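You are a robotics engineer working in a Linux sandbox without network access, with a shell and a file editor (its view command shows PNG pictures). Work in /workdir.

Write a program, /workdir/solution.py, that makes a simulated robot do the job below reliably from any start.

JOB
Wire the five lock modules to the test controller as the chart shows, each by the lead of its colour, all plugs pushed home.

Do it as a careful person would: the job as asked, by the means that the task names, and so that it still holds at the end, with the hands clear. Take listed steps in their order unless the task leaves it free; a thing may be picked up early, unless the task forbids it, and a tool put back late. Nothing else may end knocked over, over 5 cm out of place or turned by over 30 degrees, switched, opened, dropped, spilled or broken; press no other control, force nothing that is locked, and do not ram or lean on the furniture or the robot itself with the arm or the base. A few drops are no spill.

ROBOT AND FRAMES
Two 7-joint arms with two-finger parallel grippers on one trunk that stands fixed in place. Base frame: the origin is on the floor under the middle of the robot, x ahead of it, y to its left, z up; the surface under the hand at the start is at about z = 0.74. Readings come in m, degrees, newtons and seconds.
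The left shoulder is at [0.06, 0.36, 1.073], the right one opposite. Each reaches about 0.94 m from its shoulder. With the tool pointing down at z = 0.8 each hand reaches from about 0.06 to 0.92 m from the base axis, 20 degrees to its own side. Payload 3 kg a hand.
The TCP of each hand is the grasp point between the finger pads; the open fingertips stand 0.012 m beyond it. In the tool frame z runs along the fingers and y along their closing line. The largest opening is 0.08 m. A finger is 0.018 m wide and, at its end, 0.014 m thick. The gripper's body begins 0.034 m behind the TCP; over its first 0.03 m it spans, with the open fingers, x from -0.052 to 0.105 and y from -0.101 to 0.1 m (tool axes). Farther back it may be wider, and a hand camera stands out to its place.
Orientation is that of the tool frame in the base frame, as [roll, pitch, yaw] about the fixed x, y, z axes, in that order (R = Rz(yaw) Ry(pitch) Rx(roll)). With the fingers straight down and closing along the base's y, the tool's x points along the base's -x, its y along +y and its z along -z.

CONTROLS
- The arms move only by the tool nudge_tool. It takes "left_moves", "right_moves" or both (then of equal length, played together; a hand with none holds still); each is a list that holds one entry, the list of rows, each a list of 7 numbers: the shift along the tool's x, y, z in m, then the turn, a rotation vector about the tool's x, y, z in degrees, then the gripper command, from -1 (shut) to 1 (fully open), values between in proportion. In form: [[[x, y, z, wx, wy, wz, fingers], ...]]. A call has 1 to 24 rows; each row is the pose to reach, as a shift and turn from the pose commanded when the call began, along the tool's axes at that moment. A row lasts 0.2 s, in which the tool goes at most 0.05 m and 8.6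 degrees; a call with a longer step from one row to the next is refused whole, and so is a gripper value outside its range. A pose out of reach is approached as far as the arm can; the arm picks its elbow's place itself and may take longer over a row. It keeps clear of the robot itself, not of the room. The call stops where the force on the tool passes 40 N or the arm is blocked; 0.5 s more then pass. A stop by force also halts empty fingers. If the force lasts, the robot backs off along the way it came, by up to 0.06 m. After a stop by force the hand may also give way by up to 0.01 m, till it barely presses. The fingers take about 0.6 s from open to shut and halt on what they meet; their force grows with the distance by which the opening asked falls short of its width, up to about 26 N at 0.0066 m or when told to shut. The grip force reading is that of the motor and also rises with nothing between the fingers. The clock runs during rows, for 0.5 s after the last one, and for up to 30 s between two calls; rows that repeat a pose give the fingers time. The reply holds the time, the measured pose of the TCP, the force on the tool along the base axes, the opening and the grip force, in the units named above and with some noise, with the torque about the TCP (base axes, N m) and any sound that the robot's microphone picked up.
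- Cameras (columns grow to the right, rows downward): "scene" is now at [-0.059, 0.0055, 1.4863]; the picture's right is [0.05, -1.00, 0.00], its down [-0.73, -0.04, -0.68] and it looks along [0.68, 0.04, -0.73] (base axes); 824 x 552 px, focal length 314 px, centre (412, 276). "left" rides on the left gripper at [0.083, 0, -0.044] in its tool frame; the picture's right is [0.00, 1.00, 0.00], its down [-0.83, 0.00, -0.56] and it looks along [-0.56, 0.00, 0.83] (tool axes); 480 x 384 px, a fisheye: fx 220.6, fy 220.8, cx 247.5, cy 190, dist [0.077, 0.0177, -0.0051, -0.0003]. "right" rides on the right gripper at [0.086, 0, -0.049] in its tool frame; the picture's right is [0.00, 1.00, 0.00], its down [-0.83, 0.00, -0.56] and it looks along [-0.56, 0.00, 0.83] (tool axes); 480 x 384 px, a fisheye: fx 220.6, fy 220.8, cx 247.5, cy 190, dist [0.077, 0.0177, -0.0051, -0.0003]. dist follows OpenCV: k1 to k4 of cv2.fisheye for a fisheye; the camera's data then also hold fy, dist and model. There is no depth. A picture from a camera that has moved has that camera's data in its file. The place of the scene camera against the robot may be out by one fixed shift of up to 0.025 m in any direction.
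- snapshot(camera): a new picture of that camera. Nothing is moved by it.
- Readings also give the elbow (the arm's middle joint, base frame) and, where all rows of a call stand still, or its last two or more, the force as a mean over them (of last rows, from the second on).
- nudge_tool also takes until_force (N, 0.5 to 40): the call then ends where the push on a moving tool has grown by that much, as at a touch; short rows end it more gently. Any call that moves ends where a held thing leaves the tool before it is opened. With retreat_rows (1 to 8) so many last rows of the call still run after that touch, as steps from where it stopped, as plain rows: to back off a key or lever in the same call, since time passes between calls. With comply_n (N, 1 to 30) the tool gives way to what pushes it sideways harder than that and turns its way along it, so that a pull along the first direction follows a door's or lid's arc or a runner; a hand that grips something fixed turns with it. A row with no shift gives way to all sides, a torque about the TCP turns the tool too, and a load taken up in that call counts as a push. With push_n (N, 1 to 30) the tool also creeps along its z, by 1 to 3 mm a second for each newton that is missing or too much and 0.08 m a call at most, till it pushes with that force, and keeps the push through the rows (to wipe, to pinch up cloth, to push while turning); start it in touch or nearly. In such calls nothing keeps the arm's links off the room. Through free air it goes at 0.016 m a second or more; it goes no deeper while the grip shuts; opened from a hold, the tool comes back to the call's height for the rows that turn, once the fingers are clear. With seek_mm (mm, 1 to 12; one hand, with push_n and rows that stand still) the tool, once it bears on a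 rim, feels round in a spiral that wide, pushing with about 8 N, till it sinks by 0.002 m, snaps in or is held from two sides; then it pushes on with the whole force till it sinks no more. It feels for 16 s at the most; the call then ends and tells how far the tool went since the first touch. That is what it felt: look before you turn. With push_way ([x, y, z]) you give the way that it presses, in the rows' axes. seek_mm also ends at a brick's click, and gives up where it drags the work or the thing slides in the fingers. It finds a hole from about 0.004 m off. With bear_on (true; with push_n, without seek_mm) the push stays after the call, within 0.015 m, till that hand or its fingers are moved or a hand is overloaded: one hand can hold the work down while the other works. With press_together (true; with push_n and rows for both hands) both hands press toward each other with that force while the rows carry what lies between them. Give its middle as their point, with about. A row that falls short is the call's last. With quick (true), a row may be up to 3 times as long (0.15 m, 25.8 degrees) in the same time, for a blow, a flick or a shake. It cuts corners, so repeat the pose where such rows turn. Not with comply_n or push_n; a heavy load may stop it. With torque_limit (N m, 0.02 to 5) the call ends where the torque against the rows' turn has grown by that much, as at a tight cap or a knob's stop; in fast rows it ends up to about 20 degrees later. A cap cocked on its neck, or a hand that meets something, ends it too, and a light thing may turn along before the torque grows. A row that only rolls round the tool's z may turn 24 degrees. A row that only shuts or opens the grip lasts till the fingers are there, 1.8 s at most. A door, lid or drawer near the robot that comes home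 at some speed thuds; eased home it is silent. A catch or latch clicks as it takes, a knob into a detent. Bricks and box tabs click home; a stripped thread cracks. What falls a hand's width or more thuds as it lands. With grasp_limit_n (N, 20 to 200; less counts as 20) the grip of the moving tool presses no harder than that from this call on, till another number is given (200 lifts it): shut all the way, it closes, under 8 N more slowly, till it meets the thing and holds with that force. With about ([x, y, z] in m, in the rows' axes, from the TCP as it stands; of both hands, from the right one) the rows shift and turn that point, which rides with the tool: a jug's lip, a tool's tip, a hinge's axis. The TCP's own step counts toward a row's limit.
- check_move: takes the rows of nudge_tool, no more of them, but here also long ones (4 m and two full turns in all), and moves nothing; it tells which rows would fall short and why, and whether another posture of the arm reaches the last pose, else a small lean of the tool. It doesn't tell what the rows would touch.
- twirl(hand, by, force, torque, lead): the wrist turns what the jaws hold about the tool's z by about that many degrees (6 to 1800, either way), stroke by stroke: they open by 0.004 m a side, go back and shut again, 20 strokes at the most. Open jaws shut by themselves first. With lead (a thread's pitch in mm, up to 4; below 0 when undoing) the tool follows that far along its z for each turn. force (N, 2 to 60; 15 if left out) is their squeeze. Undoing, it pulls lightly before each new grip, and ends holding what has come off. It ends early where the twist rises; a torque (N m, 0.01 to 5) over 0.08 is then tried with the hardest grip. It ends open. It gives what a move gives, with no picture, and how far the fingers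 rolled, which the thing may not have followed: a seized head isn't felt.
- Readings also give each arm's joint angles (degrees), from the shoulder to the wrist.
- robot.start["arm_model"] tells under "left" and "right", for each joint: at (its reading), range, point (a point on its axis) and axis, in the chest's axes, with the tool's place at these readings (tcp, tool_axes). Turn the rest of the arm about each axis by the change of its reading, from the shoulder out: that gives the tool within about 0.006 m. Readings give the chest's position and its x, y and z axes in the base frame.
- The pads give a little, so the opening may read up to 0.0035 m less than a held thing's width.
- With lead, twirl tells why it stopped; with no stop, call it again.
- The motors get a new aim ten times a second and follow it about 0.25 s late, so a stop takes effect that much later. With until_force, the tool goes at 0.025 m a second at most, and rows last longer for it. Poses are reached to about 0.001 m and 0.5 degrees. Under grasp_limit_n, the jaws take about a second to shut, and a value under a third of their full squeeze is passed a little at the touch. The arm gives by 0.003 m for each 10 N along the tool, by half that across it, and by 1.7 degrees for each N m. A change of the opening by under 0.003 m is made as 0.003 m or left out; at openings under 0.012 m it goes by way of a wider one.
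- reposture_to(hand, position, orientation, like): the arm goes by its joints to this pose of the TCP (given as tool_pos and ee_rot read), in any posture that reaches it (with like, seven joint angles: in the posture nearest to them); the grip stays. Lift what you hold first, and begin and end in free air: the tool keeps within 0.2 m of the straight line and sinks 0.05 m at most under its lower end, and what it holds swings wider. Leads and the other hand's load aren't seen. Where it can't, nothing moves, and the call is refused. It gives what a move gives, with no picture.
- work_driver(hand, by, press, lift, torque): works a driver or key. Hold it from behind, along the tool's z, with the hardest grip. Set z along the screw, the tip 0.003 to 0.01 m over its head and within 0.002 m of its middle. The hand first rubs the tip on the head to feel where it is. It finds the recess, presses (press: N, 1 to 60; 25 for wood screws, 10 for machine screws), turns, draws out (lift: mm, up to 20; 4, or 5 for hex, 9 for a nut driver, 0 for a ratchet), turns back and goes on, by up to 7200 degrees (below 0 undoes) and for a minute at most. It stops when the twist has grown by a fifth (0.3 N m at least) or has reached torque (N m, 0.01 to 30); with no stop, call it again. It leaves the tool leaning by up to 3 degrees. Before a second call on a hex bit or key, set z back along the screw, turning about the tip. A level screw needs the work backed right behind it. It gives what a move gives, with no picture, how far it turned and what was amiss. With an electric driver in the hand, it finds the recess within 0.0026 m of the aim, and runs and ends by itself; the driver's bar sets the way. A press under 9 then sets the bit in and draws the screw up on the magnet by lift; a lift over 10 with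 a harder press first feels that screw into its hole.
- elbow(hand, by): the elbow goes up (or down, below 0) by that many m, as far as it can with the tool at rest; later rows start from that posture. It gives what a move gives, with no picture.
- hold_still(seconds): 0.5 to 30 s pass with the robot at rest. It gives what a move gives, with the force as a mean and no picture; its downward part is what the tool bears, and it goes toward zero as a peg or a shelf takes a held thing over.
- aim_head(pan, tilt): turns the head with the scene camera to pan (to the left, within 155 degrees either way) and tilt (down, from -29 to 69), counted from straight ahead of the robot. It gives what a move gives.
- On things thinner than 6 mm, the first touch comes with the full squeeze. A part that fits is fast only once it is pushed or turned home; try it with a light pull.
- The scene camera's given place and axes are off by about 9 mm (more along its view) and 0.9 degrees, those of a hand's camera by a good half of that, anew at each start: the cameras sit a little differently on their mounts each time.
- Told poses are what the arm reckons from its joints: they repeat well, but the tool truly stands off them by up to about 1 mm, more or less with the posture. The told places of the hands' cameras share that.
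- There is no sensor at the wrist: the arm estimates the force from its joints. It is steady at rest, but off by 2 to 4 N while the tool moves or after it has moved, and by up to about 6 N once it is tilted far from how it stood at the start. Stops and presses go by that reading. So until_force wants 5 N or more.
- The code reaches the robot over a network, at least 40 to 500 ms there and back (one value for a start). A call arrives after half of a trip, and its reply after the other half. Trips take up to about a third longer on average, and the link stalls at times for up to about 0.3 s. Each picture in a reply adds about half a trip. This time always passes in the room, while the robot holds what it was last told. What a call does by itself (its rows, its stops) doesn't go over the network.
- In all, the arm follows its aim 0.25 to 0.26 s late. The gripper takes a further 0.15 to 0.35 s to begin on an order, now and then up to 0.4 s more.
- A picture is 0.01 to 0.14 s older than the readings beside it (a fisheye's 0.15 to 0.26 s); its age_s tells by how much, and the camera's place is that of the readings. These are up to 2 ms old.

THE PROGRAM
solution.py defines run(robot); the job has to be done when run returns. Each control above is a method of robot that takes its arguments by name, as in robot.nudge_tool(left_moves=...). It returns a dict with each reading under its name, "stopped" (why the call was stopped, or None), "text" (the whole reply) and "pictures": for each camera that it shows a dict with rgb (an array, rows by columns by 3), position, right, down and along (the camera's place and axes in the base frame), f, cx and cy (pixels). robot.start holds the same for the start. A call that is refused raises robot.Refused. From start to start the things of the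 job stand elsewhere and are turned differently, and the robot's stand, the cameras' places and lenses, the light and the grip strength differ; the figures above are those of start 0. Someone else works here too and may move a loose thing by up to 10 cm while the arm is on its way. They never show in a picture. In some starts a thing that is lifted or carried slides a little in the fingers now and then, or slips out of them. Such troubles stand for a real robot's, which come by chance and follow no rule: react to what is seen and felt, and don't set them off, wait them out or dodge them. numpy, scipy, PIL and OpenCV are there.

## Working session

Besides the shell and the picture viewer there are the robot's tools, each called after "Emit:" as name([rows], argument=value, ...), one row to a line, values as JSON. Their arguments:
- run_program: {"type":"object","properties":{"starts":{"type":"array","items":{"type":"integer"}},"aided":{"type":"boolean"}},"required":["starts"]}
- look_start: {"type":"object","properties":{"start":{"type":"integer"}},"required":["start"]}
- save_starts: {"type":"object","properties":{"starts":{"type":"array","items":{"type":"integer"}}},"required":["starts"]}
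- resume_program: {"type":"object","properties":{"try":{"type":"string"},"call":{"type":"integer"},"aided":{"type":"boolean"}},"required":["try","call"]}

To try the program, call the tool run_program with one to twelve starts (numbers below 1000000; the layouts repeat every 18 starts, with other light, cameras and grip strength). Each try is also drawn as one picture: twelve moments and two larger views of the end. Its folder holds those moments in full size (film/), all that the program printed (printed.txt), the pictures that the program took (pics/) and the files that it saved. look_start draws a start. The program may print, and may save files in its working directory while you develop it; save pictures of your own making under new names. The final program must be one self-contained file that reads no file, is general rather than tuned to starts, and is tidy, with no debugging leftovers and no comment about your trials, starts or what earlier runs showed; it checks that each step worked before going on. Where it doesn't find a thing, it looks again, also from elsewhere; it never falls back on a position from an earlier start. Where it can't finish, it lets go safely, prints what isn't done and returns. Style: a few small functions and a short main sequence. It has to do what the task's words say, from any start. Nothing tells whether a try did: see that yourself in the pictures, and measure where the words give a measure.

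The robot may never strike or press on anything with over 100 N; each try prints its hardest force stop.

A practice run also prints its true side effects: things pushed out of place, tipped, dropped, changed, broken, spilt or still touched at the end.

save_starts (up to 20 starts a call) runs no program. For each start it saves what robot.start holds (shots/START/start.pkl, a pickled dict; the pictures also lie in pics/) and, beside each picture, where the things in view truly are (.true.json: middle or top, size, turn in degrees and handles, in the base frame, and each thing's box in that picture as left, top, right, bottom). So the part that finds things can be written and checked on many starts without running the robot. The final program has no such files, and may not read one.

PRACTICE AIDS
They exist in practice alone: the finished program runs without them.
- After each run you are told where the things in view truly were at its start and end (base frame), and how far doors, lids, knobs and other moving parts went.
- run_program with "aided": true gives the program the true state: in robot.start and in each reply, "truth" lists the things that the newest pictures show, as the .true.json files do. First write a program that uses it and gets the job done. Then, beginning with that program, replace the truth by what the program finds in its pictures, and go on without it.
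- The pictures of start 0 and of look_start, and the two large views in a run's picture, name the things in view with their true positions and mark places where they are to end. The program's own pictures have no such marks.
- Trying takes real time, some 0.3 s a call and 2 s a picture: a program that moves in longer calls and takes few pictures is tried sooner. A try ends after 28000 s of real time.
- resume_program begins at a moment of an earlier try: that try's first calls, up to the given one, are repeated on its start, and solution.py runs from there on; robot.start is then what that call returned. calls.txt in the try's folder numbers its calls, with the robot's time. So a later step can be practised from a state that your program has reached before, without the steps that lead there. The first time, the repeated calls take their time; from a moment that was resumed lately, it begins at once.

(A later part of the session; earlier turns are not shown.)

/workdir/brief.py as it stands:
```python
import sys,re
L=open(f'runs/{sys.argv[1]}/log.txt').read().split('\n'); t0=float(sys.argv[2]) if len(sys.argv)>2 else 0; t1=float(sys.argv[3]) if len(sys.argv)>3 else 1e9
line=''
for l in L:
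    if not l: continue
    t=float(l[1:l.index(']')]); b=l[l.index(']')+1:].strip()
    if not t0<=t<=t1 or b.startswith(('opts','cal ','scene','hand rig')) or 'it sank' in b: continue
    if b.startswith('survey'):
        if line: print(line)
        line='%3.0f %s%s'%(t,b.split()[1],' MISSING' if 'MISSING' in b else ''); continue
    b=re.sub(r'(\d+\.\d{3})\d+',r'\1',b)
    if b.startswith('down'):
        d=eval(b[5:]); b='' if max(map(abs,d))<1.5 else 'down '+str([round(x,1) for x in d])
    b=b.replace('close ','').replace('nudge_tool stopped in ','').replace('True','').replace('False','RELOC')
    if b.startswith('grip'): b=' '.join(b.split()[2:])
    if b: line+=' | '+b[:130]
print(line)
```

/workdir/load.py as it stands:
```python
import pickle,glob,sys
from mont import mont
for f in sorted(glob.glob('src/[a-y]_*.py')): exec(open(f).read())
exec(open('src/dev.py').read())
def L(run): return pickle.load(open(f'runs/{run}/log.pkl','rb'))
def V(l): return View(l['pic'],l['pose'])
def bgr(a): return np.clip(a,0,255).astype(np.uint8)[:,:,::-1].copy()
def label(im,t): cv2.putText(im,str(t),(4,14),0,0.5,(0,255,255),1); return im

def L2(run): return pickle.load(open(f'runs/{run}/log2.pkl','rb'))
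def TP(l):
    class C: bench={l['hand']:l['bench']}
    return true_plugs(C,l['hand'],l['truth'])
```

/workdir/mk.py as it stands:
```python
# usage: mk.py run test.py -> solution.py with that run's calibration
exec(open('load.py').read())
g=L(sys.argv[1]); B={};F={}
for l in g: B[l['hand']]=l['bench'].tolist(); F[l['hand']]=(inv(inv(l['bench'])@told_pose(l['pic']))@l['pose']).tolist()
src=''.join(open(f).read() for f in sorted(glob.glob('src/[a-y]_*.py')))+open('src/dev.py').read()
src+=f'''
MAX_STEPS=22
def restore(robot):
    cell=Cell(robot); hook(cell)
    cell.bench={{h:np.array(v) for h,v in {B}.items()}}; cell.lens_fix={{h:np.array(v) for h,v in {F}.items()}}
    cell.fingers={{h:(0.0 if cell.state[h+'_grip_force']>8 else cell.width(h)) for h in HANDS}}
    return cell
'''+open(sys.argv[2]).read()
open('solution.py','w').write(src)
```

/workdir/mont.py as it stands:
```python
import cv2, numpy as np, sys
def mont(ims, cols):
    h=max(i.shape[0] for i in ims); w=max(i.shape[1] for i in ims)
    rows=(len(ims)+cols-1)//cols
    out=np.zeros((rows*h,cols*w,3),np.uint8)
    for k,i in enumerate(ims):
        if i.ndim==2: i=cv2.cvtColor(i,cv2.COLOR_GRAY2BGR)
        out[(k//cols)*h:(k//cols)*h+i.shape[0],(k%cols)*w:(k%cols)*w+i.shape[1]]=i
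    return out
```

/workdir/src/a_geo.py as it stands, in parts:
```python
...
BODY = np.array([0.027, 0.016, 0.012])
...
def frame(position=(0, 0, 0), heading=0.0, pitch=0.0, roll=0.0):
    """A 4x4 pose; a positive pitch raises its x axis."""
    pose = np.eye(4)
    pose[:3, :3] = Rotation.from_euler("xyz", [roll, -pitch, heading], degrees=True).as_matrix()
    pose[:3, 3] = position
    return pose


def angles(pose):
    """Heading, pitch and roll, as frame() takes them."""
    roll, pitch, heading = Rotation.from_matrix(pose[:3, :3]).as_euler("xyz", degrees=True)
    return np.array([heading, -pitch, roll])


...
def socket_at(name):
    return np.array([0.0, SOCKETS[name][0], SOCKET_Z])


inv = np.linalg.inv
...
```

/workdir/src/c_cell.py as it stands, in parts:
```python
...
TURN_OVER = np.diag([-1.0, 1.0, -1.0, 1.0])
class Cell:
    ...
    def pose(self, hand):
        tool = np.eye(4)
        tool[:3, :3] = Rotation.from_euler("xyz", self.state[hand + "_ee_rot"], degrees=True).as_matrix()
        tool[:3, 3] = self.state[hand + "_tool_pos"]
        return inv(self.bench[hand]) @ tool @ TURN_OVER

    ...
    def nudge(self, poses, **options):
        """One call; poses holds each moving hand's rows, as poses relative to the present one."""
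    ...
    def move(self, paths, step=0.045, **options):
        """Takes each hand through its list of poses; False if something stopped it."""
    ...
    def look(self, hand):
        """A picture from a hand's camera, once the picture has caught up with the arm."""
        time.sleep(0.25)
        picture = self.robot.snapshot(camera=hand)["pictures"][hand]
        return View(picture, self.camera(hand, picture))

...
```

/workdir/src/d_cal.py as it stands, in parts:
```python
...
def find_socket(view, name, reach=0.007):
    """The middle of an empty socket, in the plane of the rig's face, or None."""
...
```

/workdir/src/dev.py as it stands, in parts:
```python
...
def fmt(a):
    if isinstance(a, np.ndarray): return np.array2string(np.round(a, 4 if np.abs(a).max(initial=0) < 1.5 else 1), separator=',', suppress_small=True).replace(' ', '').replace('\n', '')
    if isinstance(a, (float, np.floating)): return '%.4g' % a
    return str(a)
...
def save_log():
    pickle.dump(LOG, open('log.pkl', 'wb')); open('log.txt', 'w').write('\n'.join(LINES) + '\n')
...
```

View /workdir/v/a.png

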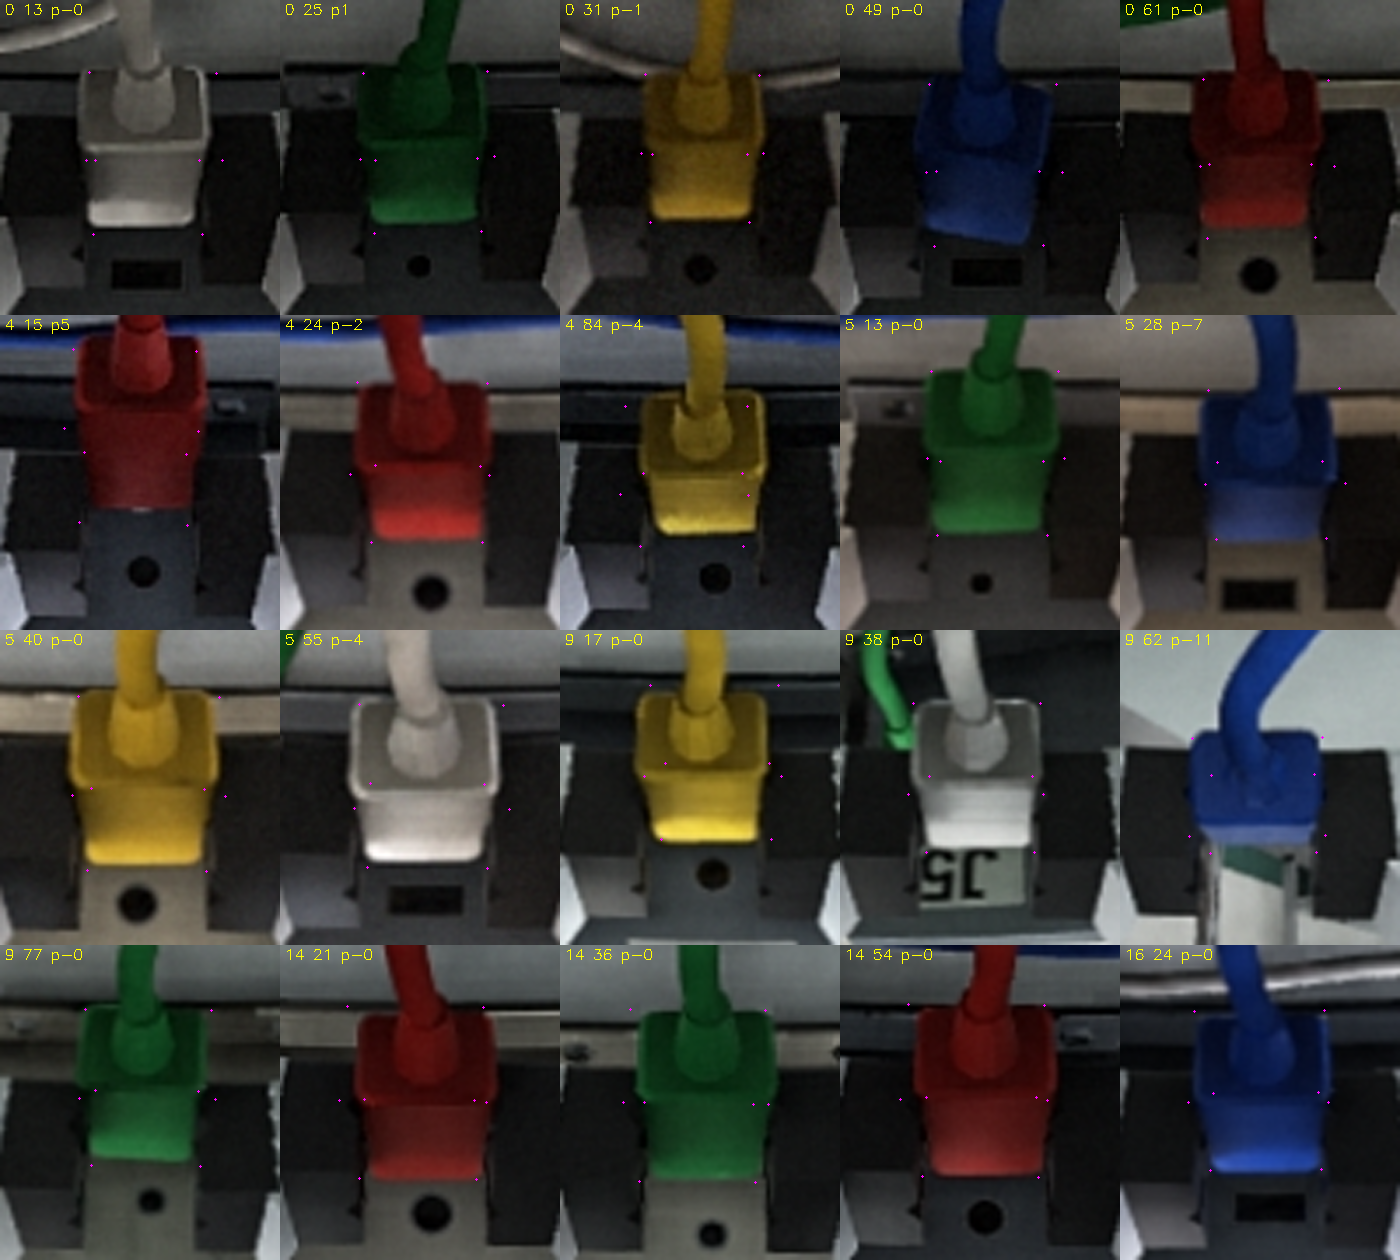

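```bash
cd /workdir; sed -n 280,300p runs/009_start4/calls.txt | cut -c1-170; python3 brief.py 009_start4 520 700; cat x.py
```

```text
280 583.2 s snapshot
281 588.3 s nudge_tool
282 589.0 s snapshot
283 590.9 s nudge_tool
284 593.2 s nudge_tool
285 594.7 s nudge_tool
286 596.0 s nudge_tool
287 599.9 s nudge_tool
288 600.6 s snapshot
289 602.2 s nudge_tool
290 618.2 s nudge_tool
291 619.5 s nudge_tool
292 620.6 s nudge_tool
293 621.2 s snapshot
294 623.0 s nudge_tool
295 639.4 s nudge_tool
296 640.5 s nudge_tool
297 641.8 s nudge_tool
298 642.4 s snapshot
299 644.1 s nudge_tool
300 653.2 s nudge_tool
 | width 0.026 | lay [-0.16,-0.148,0.006] -30.97
532 #75 | #77 DOOR 1.05 (5.0 -1.0 -1.2 h179 p-0) | left (-90, 0) 1.1 RELOC | width 0.026 | lay [-0.17,-0.150,0.006] -35.75
559 #78 | #80 J3 1.11 (2.1 3.0 0.8 h1 p-0) | left (-90, 0) 1.004 RELOC | width 0.026 | lay [-0.13,0.228,0.006] 88.79
582 #81 | #83 J3 1.16 (2.7 2.3 -0.2 h-0 p-5) | left (0, 0) 0 | width 0.014 | held #84 (0.7 2.1 -1.4 h-1 p-4) | pushed J3 short 4.197  0.014 | held #85 (-0.1 2.1 -0.7 h0 p-4) | pushed J3 short 3.846  0.014 | held #86 (0.7 2.3 -0.3 h0 p-5) | pushed J3 short 3.912  0.014 | lay [-0.13,0.231,0.006] 90
668 #87 MISSING | DONE 4 ['DOOR', 'FINGER', 'J3', 'J4', 'KEYPAD', 'POWER']
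def run(robot):
    cell=restore(robot)
    for k in range(3):
        print({h:(fmt(cell.pose(h)[:3,3]),fmt(angles(cell.pose(h)))) for h in HANDS})
        cell.move({hand: [frame((-0.10, side * 0.2 - 0.02, 0.21), 0, -15)] for hand, side in HANDS.items()})
        print(cell.state['text'][:1500] if k==0 else {k:v for k,v in cell.state.items() if 'joint' in k or 'short' in k})
    print({h:(fmt(cell.pose(h)[:3,3]),fmt(angles(cell.pose(h)))) for h in HANDS})
```

```bash
cd /workdir; cat > t11.py <<'E'
exec(open('load.py').read())
H=pickle.load(open('held009.pkl','rb'))
for s,k,l in H:
    v=V(l); p=l['grip']@l['held']
    q=find_socket(v,l['socket'],0.004)
    T=[t for t in l['truth'] if 'plug' not in t['name'] and 'lead' not in t['name']]
    print(s,k,l['socket'],None if q is None else np.round((q-socket_at(l['socket']))[1:]*1000,1),np.round((p[:3,3]-socket_at(l['socket']))*1000,1), end=' | ')
E
python3 t11.py
```

```text
0 13 J2 [ 0.4 -0.4] [-45.9  -0.2  -3.1] | 0 17 DOOR [0.6 0. ] [-45.5   0.2  -3.1] | 0 21 J1 [0.4 0.4] [-45.4  -0.7  -2.4] | 0 25 J5 [ 0.8 -0.4] [-44.    1.3  -2.7] | 0 29 J3 [ 0.4 -0.2] [-44.4  -0.4  -0.8] | 0 30 J3 [0.4 0. ] [-45.2  -0.6  -4. ] | 0 31 J3 [ 0.2 -0.2] [-44.9   0.2  -2.9] | 0 35 FINGER [0.2 0.2] [-45.7   0.3  -2.3] | 0 42 KEYPAD [0.  0.2] [-45.6  -0.1  -2.1] | 0 49 J4 [0.4 0.4] [-44.1  -0.5  -2.5] | 0 50 J4 [ 0.4 -0.2] [-44.7   0.7  -2.1] | 0 57 POWER [0.4 0. ] [-45.4   0.1  -2.6] | 0 61 MOTOR [ 0.2 -0.2] [-45.    0.2  -3.5] | 4 13 J1 [ 0.8 -1.8] [-44.7   0.6  -3. ] | 4 14 J1 [ 0.8 -2. ] [-46.5  -0.1  -2.9] | 4 15 J1 [ 1.  -1.8] [-45.6   1.   -3.2] | 4 19 J1 [ 0.8 -2. ] [-45.4  -0.4  -2.9] | 4 23 MOTOR [-0.2  0. ] [-44.9  -0.6  -1.7] | 4 24 MOTOR [-0.2  0.2] [-46.    0.1  -3.4] | 4 28 J2 [0.2 0. ] [-45.8   0.4  -2.7] | 4 32 J5 [ 1.4 -2.2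] [-47.1  -0.7  -4. ] | 4 84 J3 [ 1.8 -1.8] [-45.2  -0.2  -4.2] | 4 85 J3 [ 1.6 -1.6] [-46.   -0.2  -2.5] | 4 86 J3 [ 1.6 -1.8] [-45.2   0.1  -3.1] | 5 13 J5 [ 0.  -0.4] [-45.8  -0.7  -2.1] | 5 17 MOTOR [ 0.  -0.2] [-44.1   0.7  -3.3] | 5 21 DOOR [0. 0.] [-45.1   0.5  -2.4] | 5 28 KEYPAD [-0.2 -0.4] [-45.2  -0.1  -3.3] | 5 35 J4 [ 0.2 -0.2] [-45.   -1.2  -2.7] | 5 36 J4 [ 0.4 -0.2] [-45.6   0.4  -2.1] | 5 40 POWER [ 0.  -0.4] [-44.9   1.1  -2.9] | 5 44 FINGER [0.2 0. ] [-46.2  -0.1  -2.6] | 5 48 J1 [0. 0.] [-45.8   0.7  -2.7] | 5 55 J2 [0.4 0. ] [-45.5   0.4  -2. ] | 5 67 J3 [0. 0.] [-45.3  -0.   -1.5] | 9 13 J5 [0.4 0.2] [-46.4  -0.2  -4.1] | 9 17 J3 [ 0.8 -1.2] [-46.1  -0.6  -1.4] | 9 21 MOTOR [-0.4 -1.4] [-45.4  -0.1  -2.8] | 9 28 KEYPAD [0. 0.] [-45.5   0.3  -3.1] | 9 38 J2 [ 2.2 -0.4] [-65.9 -98.1  24. ] | 9 39 J2 [ 1.8 -0.8] [-62.9 -53.1  10.4] | 9 40 J2 None [-62.2 -32.5   4.7] | 9 62 J4 None [-202.5 -200.4   10.4] | 9 66 J1 [0.2 0. ] [-45.    0.1  -3. ] | 9 67 J1 [0.2 0.2] [-44.9   0.9  -2.8] | 9 77 DOOR [ 1.2 -1.6] [-45.3   0.4  -3.7] | 14 13 J3 [0.4 0. ] [-45.4   0.2  -2.2] | 14 17 J5 [0.  0.8] [-45.1   1.   -3. ] | 14 21 MOTOR [0.2 1. ] [-43.8  -0.9  -1. ] | 14 28 J4 [ 0.6 -0.2] [-45.6   0.2  -3.6] | 14 32 POWER [ 0.2 -0.4] [-45.8   0.2  -2.9] | 14 36 DOOR [ 0.  -0.4] [-46.1  -0.8  -4.8] | 14 46 J2 [ 0.6 -0.4] [-45.5  -0.   -3.4] | 14 50 FINGER [1.4 0.2] [-44.7  -0.2  -2.1] | 14 54 J1 [ 0.6 -0.2] [-44.9   0.2  -3. ] | 16 13 KEYPAD [ 0.  -0.2] [-45.4  -0.   -3.3] | 16 17 J5 [0. 0.] [-43.9   0.3  -4.7] | 16 24 J4 [0.2 0. ] [-45.3   0.6  -2.5] | 16 34 J3 [ 0.2 -0.2] [-45.3  -0.7  -4.5] | 
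```

```bash
cd /workdir; for s in 4 9 0; do grep -E ' cal |scene' runs/009_start$s/log.txt; python3 - <<E
import json,glob
f=sorted(glob.glob('shots/$s/pics/*scene*.true.json'))[0]
T=json.load(open(f)); T=T if isinstance(T,list) else T.get('things',T)
print([ (t['name'],t.get('centre'),t.get('yaw')) for t in T if 'plug' not in t['name'] and 'lead' not in t['name']])
E
done; grep -n 'fall\|out of reach' runs/009_start4/printed.txt | head -3; tail -c 1500 runs/009_start4/printed.txt
```

```text
[  0.0] scene 0.7031 0.576 0.042 0
[ 13.7] cal left 6 0.02966 [2.5,-2.7,-7.9] [-0.3501,0.187,-0.2192] [592.4,37.9,739.4] -0.2745
[ 13.7] cal right 7 0.03143 [4.9,1.9,-0.9] [0.291,-0.2189,-0.3284] [595.1,36.4,739.2] -0.4158
[ 19.4] cal left 12 0.07043 [1.7,-3.5,-7.6] [-0.5889,-0.1037,-0.6623] [594.,38.5,740.6] 0.235
[ 19.4] cal right 10 0.08456 [3.9,1.3,-0.7] [0.0902,-0.6178,-0.6645] [594.4,37.3,739.9] 0.01665
[ 24.2] cal left 15 0.09539 [1.9,-3.8,-7.4] [-0.5134,-0.0154,-0.7965] [593.9,38.3,740.8] 0.08058
[ 24.2] cal right 16 0.09191 [3.7,1.2,-0.7] [0.0678,-0.7147,-0.6911] [594.4,37.7,740.] 0.03193
[('wiring chart', [0.795, -0.048, 0.923], -88.0)]
[  0.0] scene 0.7153 0.604 -0.068 1
[ 12.0] cal left 6 0.04727 [0.6,3.5,6.3] [-0.0456,0.0742,-0.0224] [595.7,-61.,739.9] 0.0516
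[ 12.0] cal right 6 0.04062 [2.9,-6.1,-1.6] [-0.3062,0.1477,0.2984] [598.2,-65.4,741.] -0.3894
[ 16.5] cal left 12 0.07878 [1.6,3.2,6.4] [0.1274,0.5439,-0.1824] [595.1,-62.1,740.2] -0.3321
[ 16.5] cal right 9 0.06498 [2.7,-6.1,-1.6] [-0.3411,0.0598,0.2935] [597.9,-65.3,741.] -0.2488
[ 20.5] cal left 15 0.09739 [1.2,3.6,6.2] [-0.0183,0.3533,0.0773] [595.1,-61.9,739.9] 0.009381
[ 20.5] cal right 15 0.1335 [1.5,-6.2,-1.7] [-0.5452,-0.4462,0.2889] [596.7,-64.1,741.1] 0.09683
[('wiring chart', [0.808, -0.115, 0.923], -86.0)]
[  0.0] scene 0.7045 0.756 0.006 2.5
[ 10.7] cal left 6 0.05691 [-0.,2.9,-18.4] [-0.0004,-0.0785,0.0709] [743.7,-12.,740.3] 0.005261
[ 10.7] cal right 6 0.05444 [-0.8,0.8,-4.3] [0.3097,-0.1285,-0.143] [745.1,-14.1,739.5] -0.2606
[ 14.3] cal left 12 0.05365 [-0.7,2.7,-18.3] [-0.0972,-0.373,-0.014] [744.7,-11.5,740.4] 0.3088
[ 14.3] cal right 9 0.07861 [-1.3,0.7,-4.2] [0.2347,-0.3165,-0.2049] [745.,-13.6,739.6] -0.1466
[ 17.3] cal left 15 0.1336 [-0.7,2.9,-18.4] [-0.1113,-0.3374,0.0707] [744.6,-11.8,740.4] 0.4379
[ 17.3] cal right 15 0.1052 [-1.4,1.1,-4.4] [0.1844,-0.3874,0.0071] [744.3,-13.7,739.2] -0.0002009
[('wiring chart', [0.939, -0.122, 0.923], -87.0)]
[668.0] DONE 4 ['DOOR', 'FINGER', 'J3', 'J4', 'KEYPAD', 'POWER']
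```

```bash
cd /workdir; cat > x.py <<'E'
def st(cell,hand,tag):
    p=cell.pose(hand); s=cell.state
    print(tag,'t%.1f'%s['time'],fmt(p[:3,3]*1000),fmt(angles(p)),'F',fmt(np.array(s[hand+'_force'])),'T',fmt(np.array(s[hand+'_wrist_torque'])),s[hand+'_grip_width'],s[hand+'_grip_force'],s.get('stopped'),s.get('heard',''))
def run(robot):
    cell=restore(robot); hand='left'
    print(cell.state['left_joint angles']); st(cell,hand,'start')
    p0=cell.pose(hand)
    for k,(dz,tilt) in enumerate(((0,12),(0.03,27),(0.03,12),(0.0,20),(0,12))):
        tgt=frame(p0[:3,3]+(0,0,dz),0,tilt)
        cell.move({hand:[tgt]},step=0.02)
        for j in range(3):
            e=inv(tgt)@cell.pose(hand); print('  err',fmt(e[:3,3]*1000),fmt(angles(e)),end='')
            if j<2: cell.move({hand:[tgt]})
        v=cell.look(hand)
        print('\n',dz,tilt,cell.state['left_joint angles'],[(n,fmt((q-socket_at(n))[1:]*1000)) for n in ('J2','J3','J4') for q in [find_socket(v,n,0.004)] if q is not None])
    save_log()
E
python3 mk.py 009_start4 x.py
```

```text
(no output)
```

Emit:
resume_program(try="009_start4", call=288, aided=false)

```text
start 4: the program ran to its end; ended at 623 s after 20 calls; force stops 0; side effects: rig yellow lead a is still touched; picture: runs/011_start4/film.png
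truly, at the start (base frame, m): white lead middle [0.459, -0.063, 0.742]; white plug middle [0.448, 0.197, 0.746], turned 2.0 degrees; white plug middle [0.466, -0.323, 0.746], turned -178.0 degrees; red lead middle [0.398, -0.068, 0.742]; red plug middle [0.385, 0.193, 0.746], turned 3.0 degrees; red plug middle [0.409, -0.328, 0.746], turned -177.0 degrees; blue lead middle [0.555, -0.039, 0.742]; blue plug middle [0.555, 0.221, 0.746], turned 0.0 degrees; blue plug middle [0.553, -0.3, 0.746], turned 180.0 degrees; green lead middle [0.42, 0.154, 0.742]; green plug middle [0.422, 0.417, 0.746], turned -1.0 degrees; green plug middle [0.414, -0.109, 0.746], turned 179.0 degrees; yellow lead middle [0.514, 0.004, 0.742]; yellow plug middle [0.521, 0.264, 0.746], turned -2.0 degrees; yellow plug middle [0.503, -0.257, 0.746], turned 178.0 degrees; wiring chart middle [0.795, -0.048, 0.923], turned -88.0 degrees
truly, at the end (base frame, m): white lead middle [0.477, 0.046, 0.747]; white plug middle [0.49, 0.202, 0.746], turned 147.0 degrees; white plug middle [0.58, 0.08, 0.776], turned -90.0 degrees; red lead middle [0.461, 0.017, 0.753]; red plug middle [0.58, 0.122, 0.776], turned -89.0 degrees; red plug middle [0.581, -0.12, 0.776], turned -91.0 degrees; blue lead middle [0.555, -0.039, 0.742]; blue plug middle [0.555, 0.221, 0.746], turned 0.0 degrees; blue plug middle [0.553, -0.3, 0.746], turned 180.0 degrees; green lead middle [0.425, 0.0, 0.751]; green plug middle [0.583, -0.046, 0.776], turned -90.0 degrees; green plug middle [0.419, -0.124, 0.748], turned 46.0 degrees; yellow lead middle [0.513, -0.022, 0.749]; yellow plug middle [0.547, 0.036, 0.772], turned -89.0 degrees; yellow plug middle [0.504, -0.248, 0.746], turned 180.0 degrees; wiring chart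 middle [0.795, -0.048, 0.923], turned -88.0 degrees
[-87.0, -55.8, 125.2, 118.9, 70.5, 34.8, -7.4]
start t600.6 [-48.5,-0.2,42.6] [0.,11.7,0.3] F [-1.2,0.5,0.5] T [-0.03,-0.21,-0.01] 0.015 32.5 None 
  err [-0.0978,0.0001,0.0208] [0.2145,0.2001,-0.1544]  err [0.0003,0.2,-0.0001] [-0.3728,-0.3997,-0.2791]  err [0.0211,0.2,0.0978] [0.019,0.2,0.404]
 0 12 [-86.8, -55.9, 125.2, 119.1, 70.8, 34.2, -7.5] [('J3', '[2.,-2.]')]
  err [0.5821,0.2993,0.0401] [-0.0719,-0.1,-0.0366]  err [-0.2215,-0.9994,0.4495] [-0.0719,-0.2,-0.0366]  err [-0.4954,0.5003,-0.5332] [0.0173,0.3,0.0088]
 0.03 27 [-81.1, -55.1, 125.6, 123.8, 81.6, 17.3, -13.9] [('J4', '[1.6,-1.8]')]
  err [0.4118,-0.2006,0.0147] [0.019,-0.1,0.004]  err [0.4116,-0.3006,0.0147] [0.019,0.,0.004]  err [-0.3493,0.3006,0.2787] [0.019,0.,0.004]
 0.03 12 [-84.3, -53.0, 121.5, 120.8, 67.8, 36.3, -6.3] [('J4', '[1.6,-1.8]')]
  err [0.1288,0.4999,0.0595] [0.1121,0.2,-0.2592]  err [-0.3002,-0.7999,-0.5292] [-0.1695,0.2001,0.2382]  err [0.5131,0.2994,0.2389] [-0.0759,-0.3,0.2724]
 0.0 20 [-84.8, -56.7, 126.8, 120.9, 77.3, 25.2, -11.0] [('J3', '[1.6,-0.8]'), ('J4', '[-0.6,-2.]')]
  err [-0.3853,-0.0993,0.5931] [0.2145,0.2001,-0.4544]  err [0.462,-0.1008,-0.7116] [0.019,-0.2,0.104]  err [-0.4686,-0.1993,0.2018] [0.019,-0.2,0.104]
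 0 12 [-86.9, -55.7, 125.1, 119.1, 71.0, 34.7, -7.8] [('J3', '[1.6,-2.]')]
```

```bash
cd /workdir; cat > x.py <<'E'
def run(robot):
    cell=restore(robot); hand='left'
    p0=cell.pose(hand)
    held=inv(frame((-0.0485,-0.0002,0.0426),0,12))@frame((-0.0452,-0.0002,0.0308))
    def st(tag):
        p=cell.pose(hand)@held; s=cell.state
        print('  ',tag,'t%.1f'%s['time'],fmt((p[:3,3]-socket_at('J3')+(BODY[0]/2,0,0))*1000),'F',fmt(np.array(s[hand+'_force'])),s.get('stopped') or '',s.get('heard',''))
    def before(gap,dy,dz): return frame(socket_at('J3')-(BODY[0]/2+gap,-dy,-dz))@inv(held)
    for dy,dz in ((0.0016,-0.001),(0.0,0.0),(0.0016,0.001),(0.0016,-0.003),(0.003,-0.001),(0.0016,-0.001)):
        cell.move({hand:[before(0.013,dy,dz)]},step=0.008); print(dy,dz); st('at')
        fw=(cell.pose(hand)@TURN_OVER)[0,:3].tolist()
        cell.nudge({hand:[np.eye(4)]*7},push_n=10,push_way=fw); st('10')
        cell.nudge({hand:[np.eye(4)]*8},push_n=30,push_way=fw); st('30')
        cell.move({hand:[frame((-0.018,0,0))@cell.pose(hand)]},step=0.003); st('out')
    cell.look(hand)
    save_log()
E
python3 mk.py 009_start4 x.py
```

```text
(no output)
```

Emit:
resume_program(try="009_start4", call=288, aided=false)

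```text
start 4: the program ran to its end; ended at 652 s after 25 calls; force stops 0; side effects: rig yellow lead a is still touched; picture: runs/012_start4/film.png
truly, at the start (base frame, m): white lead middle [0.459, -0.063, 0.742]; white plug middle [0.448, 0.197, 0.746], turned 2.0 degrees; white plug middle [0.466, -0.323, 0.746], turned -178.0 degrees; red lead middle [0.398, -0.068, 0.742]; red plug middle [0.385, 0.193, 0.746], turned 3.0 degrees; red plug middle [0.409, -0.328, 0.746], turned -177.0 degrees; blue lead middle [0.555, -0.039, 0.742]; blue plug middle [0.555, 0.221, 0.746], turned 0.0 degrees; blue plug middle [0.553, -0.3, 0.746], turned 180.0 degrees; green lead middle [0.42, 0.154, 0.742]; green plug middle [0.422, 0.417, 0.746], turned -1.0 degrees; green plug middle [0.414, -0.109, 0.746], turned 179.0 degrees; yellow lead middle [0.514, 0.004, 0.742]; yellow plug middle [0.521, 0.264, 0.746], turned -2.0 degrees; yellow plug middle [0.503, -0.257, 0.746], turned 178.0 degrees; wiring chart middle [0.795, -0.048, 0.923], turned -88.0 degrees
truly, at the end (base frame, m): white lead middle [0.477, 0.046, 0.747]; white plug middle [0.49, 0.202, 0.746], turned 147.0 degrees; white plug middle [0.58, 0.08, 0.776], turned -90.0 degrees; red lead middle [0.461, 0.017, 0.753]; red plug middle [0.58, 0.121, 0.776], turned -89.0 degrees; red plug middle [0.581, -0.12, 0.776], turned -90.0 degrees; blue lead middle [0.555, -0.039, 0.742]; blue plug middle [0.555, 0.221, 0.746], turned 0.0 degrees; blue plug middle [0.553, -0.3, 0.746], turned 180.0 degrees; green lead middle [0.425, 0.0, 0.751]; green plug middle [0.583, -0.046, 0.776], turned -90.0 degrees; green plug middle [0.419, -0.124, 0.748], turned 46.0 degrees; yellow lead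 middle [0.518, -0.021, 0.749]; yellow plug middle [0.577, 0.038, 0.776], turned -90.0 degrees; yellow plug middle [0.504, -0.248, 0.746], turned 180.0 degrees; wiring chart middle [0.795, -0.048, 0.923], turned -88.0 degrees
0.0016 -0.001
   at t602.2 [-12.7,1.9,-1.1] F [0.8,0.7,0.7]  
   10 t604.5 [-5.,1.4,-0.2] F [-8.9,1.,4.1]  
   30 t607.0 [0.6499,1.34,-0.3796] F [-28.2,5.2,6.3]  snap
   out t609.3 [-2.3,1.5,-0.8] F [15.7,-5.8,-2.9]  
0.0 0.0
   at t610.6 [-19.2,0.,0.1] F [1.1,0.1,0.5]  pop
   10 t613.0 [-5.4,1.3,-0.3] F [-9.1,3.,0.1]  
   30 t615.5 [0.6635,1.3411,-0.5271] F [-31.8,8.7,7.]  snap
   out t617.7 [-1.6,1.3,-0.8] F [17.1,-0.7,-4.4]  
0.0016 0.001
   at t619.0 [-19.3,1.2,1.2] F [-0.3,0.,1.3]  pop
   10 t621.3 [-5.6,1.,0.6] F [-6.4,0.,0.5]  
   30 t623.9 [0.5843,1.2189,0.1775] F [-29.3,4.9,4.3]  snap
   out t626.2 [-0.7,1.6,-0.] F [19.6,-2.7,-7.]  
0.0016 -0.003
   at t627.5 [-20.,0.7,-1.8] F [2.2,-0.3,-0.1]  pop
   10 t629.7 [-7.2,1.,-1.] F [-10.,0.8,4.7]  
   30 t632.2 [1.1048,1.2192,-0.6168] F [-28.8,4.9,8.6]  snap
   out t634.5 [-2.1,1.4,-1.1] F [17.7,-2.1,0.6]  
0.003 -0.001
   at t635.8 [-19.1,2.2,-1.3] F [0.,-0.5,0.7]  pop
   10 t638.1 [-6.1,1.7,-1.1] F [-6.9,-1.4,4.4]  
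   30 t640.6 [1.7,1.5,-1.8] F [-31.9,4.1,9.4]  snap
   out t642.9 [-1.5,1.6,-1.9] F [15.4,-5.4,-2.8]  
0.0016 -0.001
   at t644.3 [-17.9,2.1,-1.5] F [-0.3,-0.8,0.7]  pop
   10 t646.5 [-5.7,1.7,-1.5] F [-4.4,-2.3,-1.3]  
   30 t649.0 [1.5,1.6,-1.5] F [-28.8,3.7,3.4]  snap
   out t651.3 [-2.1,1.3,-1.7] F [15.,-3.1,-5.1]
```

```bash
cd /workdir; cat orth.py; python3 brief.py 009_start14 | cut -c1-75; python3 orth.py 009_start14 10 009_start14 14 009_start14 18 009_start14 22 009_start14 33 009_start14 -1
```

```text
# usage: orth.py run k [run k ...]  -> merged survey orthos in v/a.png
exec(open('load.py').read())
a=sys.argv[1:]; ims=[]; cache={}
for r,k in zip(a[::2],a[1::2]):
    g=cache.setdefault(r,None) or L(r); cache[r]=g; k=int(k)
    if k<0: k=[i for i,l in enumerate(g) if l['tag']=='survey' and l['hand']=='left'][k]
    xs=np.arange(0.03,-0.30,-0.0012)
    im=np.hstack([bgr(V(g[k]).sample(flat(xs,np.arange(0.40,-0.02,-0.0012),0.006))),bgr(V(g[k+1]).sample(flat(xs,np.arange(-0.02,-0.46,-0.0012),0.006)))])
    ims.append(label(im,f'{r} #{k} t={g[k]["time"]:.0f}'))
cv2.imwrite('v/a.png',mont(ims,2 if len(ims)>1 else 1))
 23 #10 | #12 J3 1.29 (-0.3 2.2 -0.9 h0 p-0) | left (0, 0) 0 | width 0.015 
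 49 #14 | #16 J5 1.08 (-1.0 1.5 -0.9 h1 p-0) | left (0, 0) 0 | width 0.015 
 78 #18 | #20 MOTOR 1.12 (-0.2 1.4 0.2 h-0 p-0) | right (0, 0) 0 | width 0.
102 #22 | #24 J4 1.11 (0.2 0.3 0.2 h-1 p-0) | right (90, 0) 1.315 RELOC | w
122 #25 | #27 J4 1.16 (0.7 1.4 0.2 h0 p-1) | right (0, 0) 0 | width 0.015 |
154 #29 | #31 POWER 1.32 (0.1 -0.8 0.2 h-180 p-0) | right (0, 0.012) 0.204 
180 #33 | #35 DOOR 0.95 (-0.2 1.0 0.2 h0 p-0) | right (0, 0) 0 | width 0.01
205 #37 | #39 J2 1.38 (0.2 -0.2 0.2 h1 p-0) | right (90, 0) 1 RELOC | width
221 #40 | #42 J2 1.33 (0.8 0.8 0.2 h3 p-0) | right (90, 0) 1.7 RELOC | widt
241 #43 | #45 J2 1.35 (-0.2 0.4 0.2 h1 p-0) | right (0, 0) 0 | width 0.015 
274 #47 | #49 FINGER 1.52 (1.6 -0.7 0.2 h1 p-0) | right (0, 0) 0.100 | down
306 #51 | #53 J1 1.19 (1.5 -0.6 0.2 h0 p-0) | right (0, 0) 0.1 | width 0.01
335 #55
338 #57 | #59 KEYPAD 0.90 (-0.7 2.1 -3.9 h67 p-5) | left (-90, 0) 1.033 REL
349 #60 MISSING
351 #62
353 #64 | DONE 9 ['KEYPAD']
```

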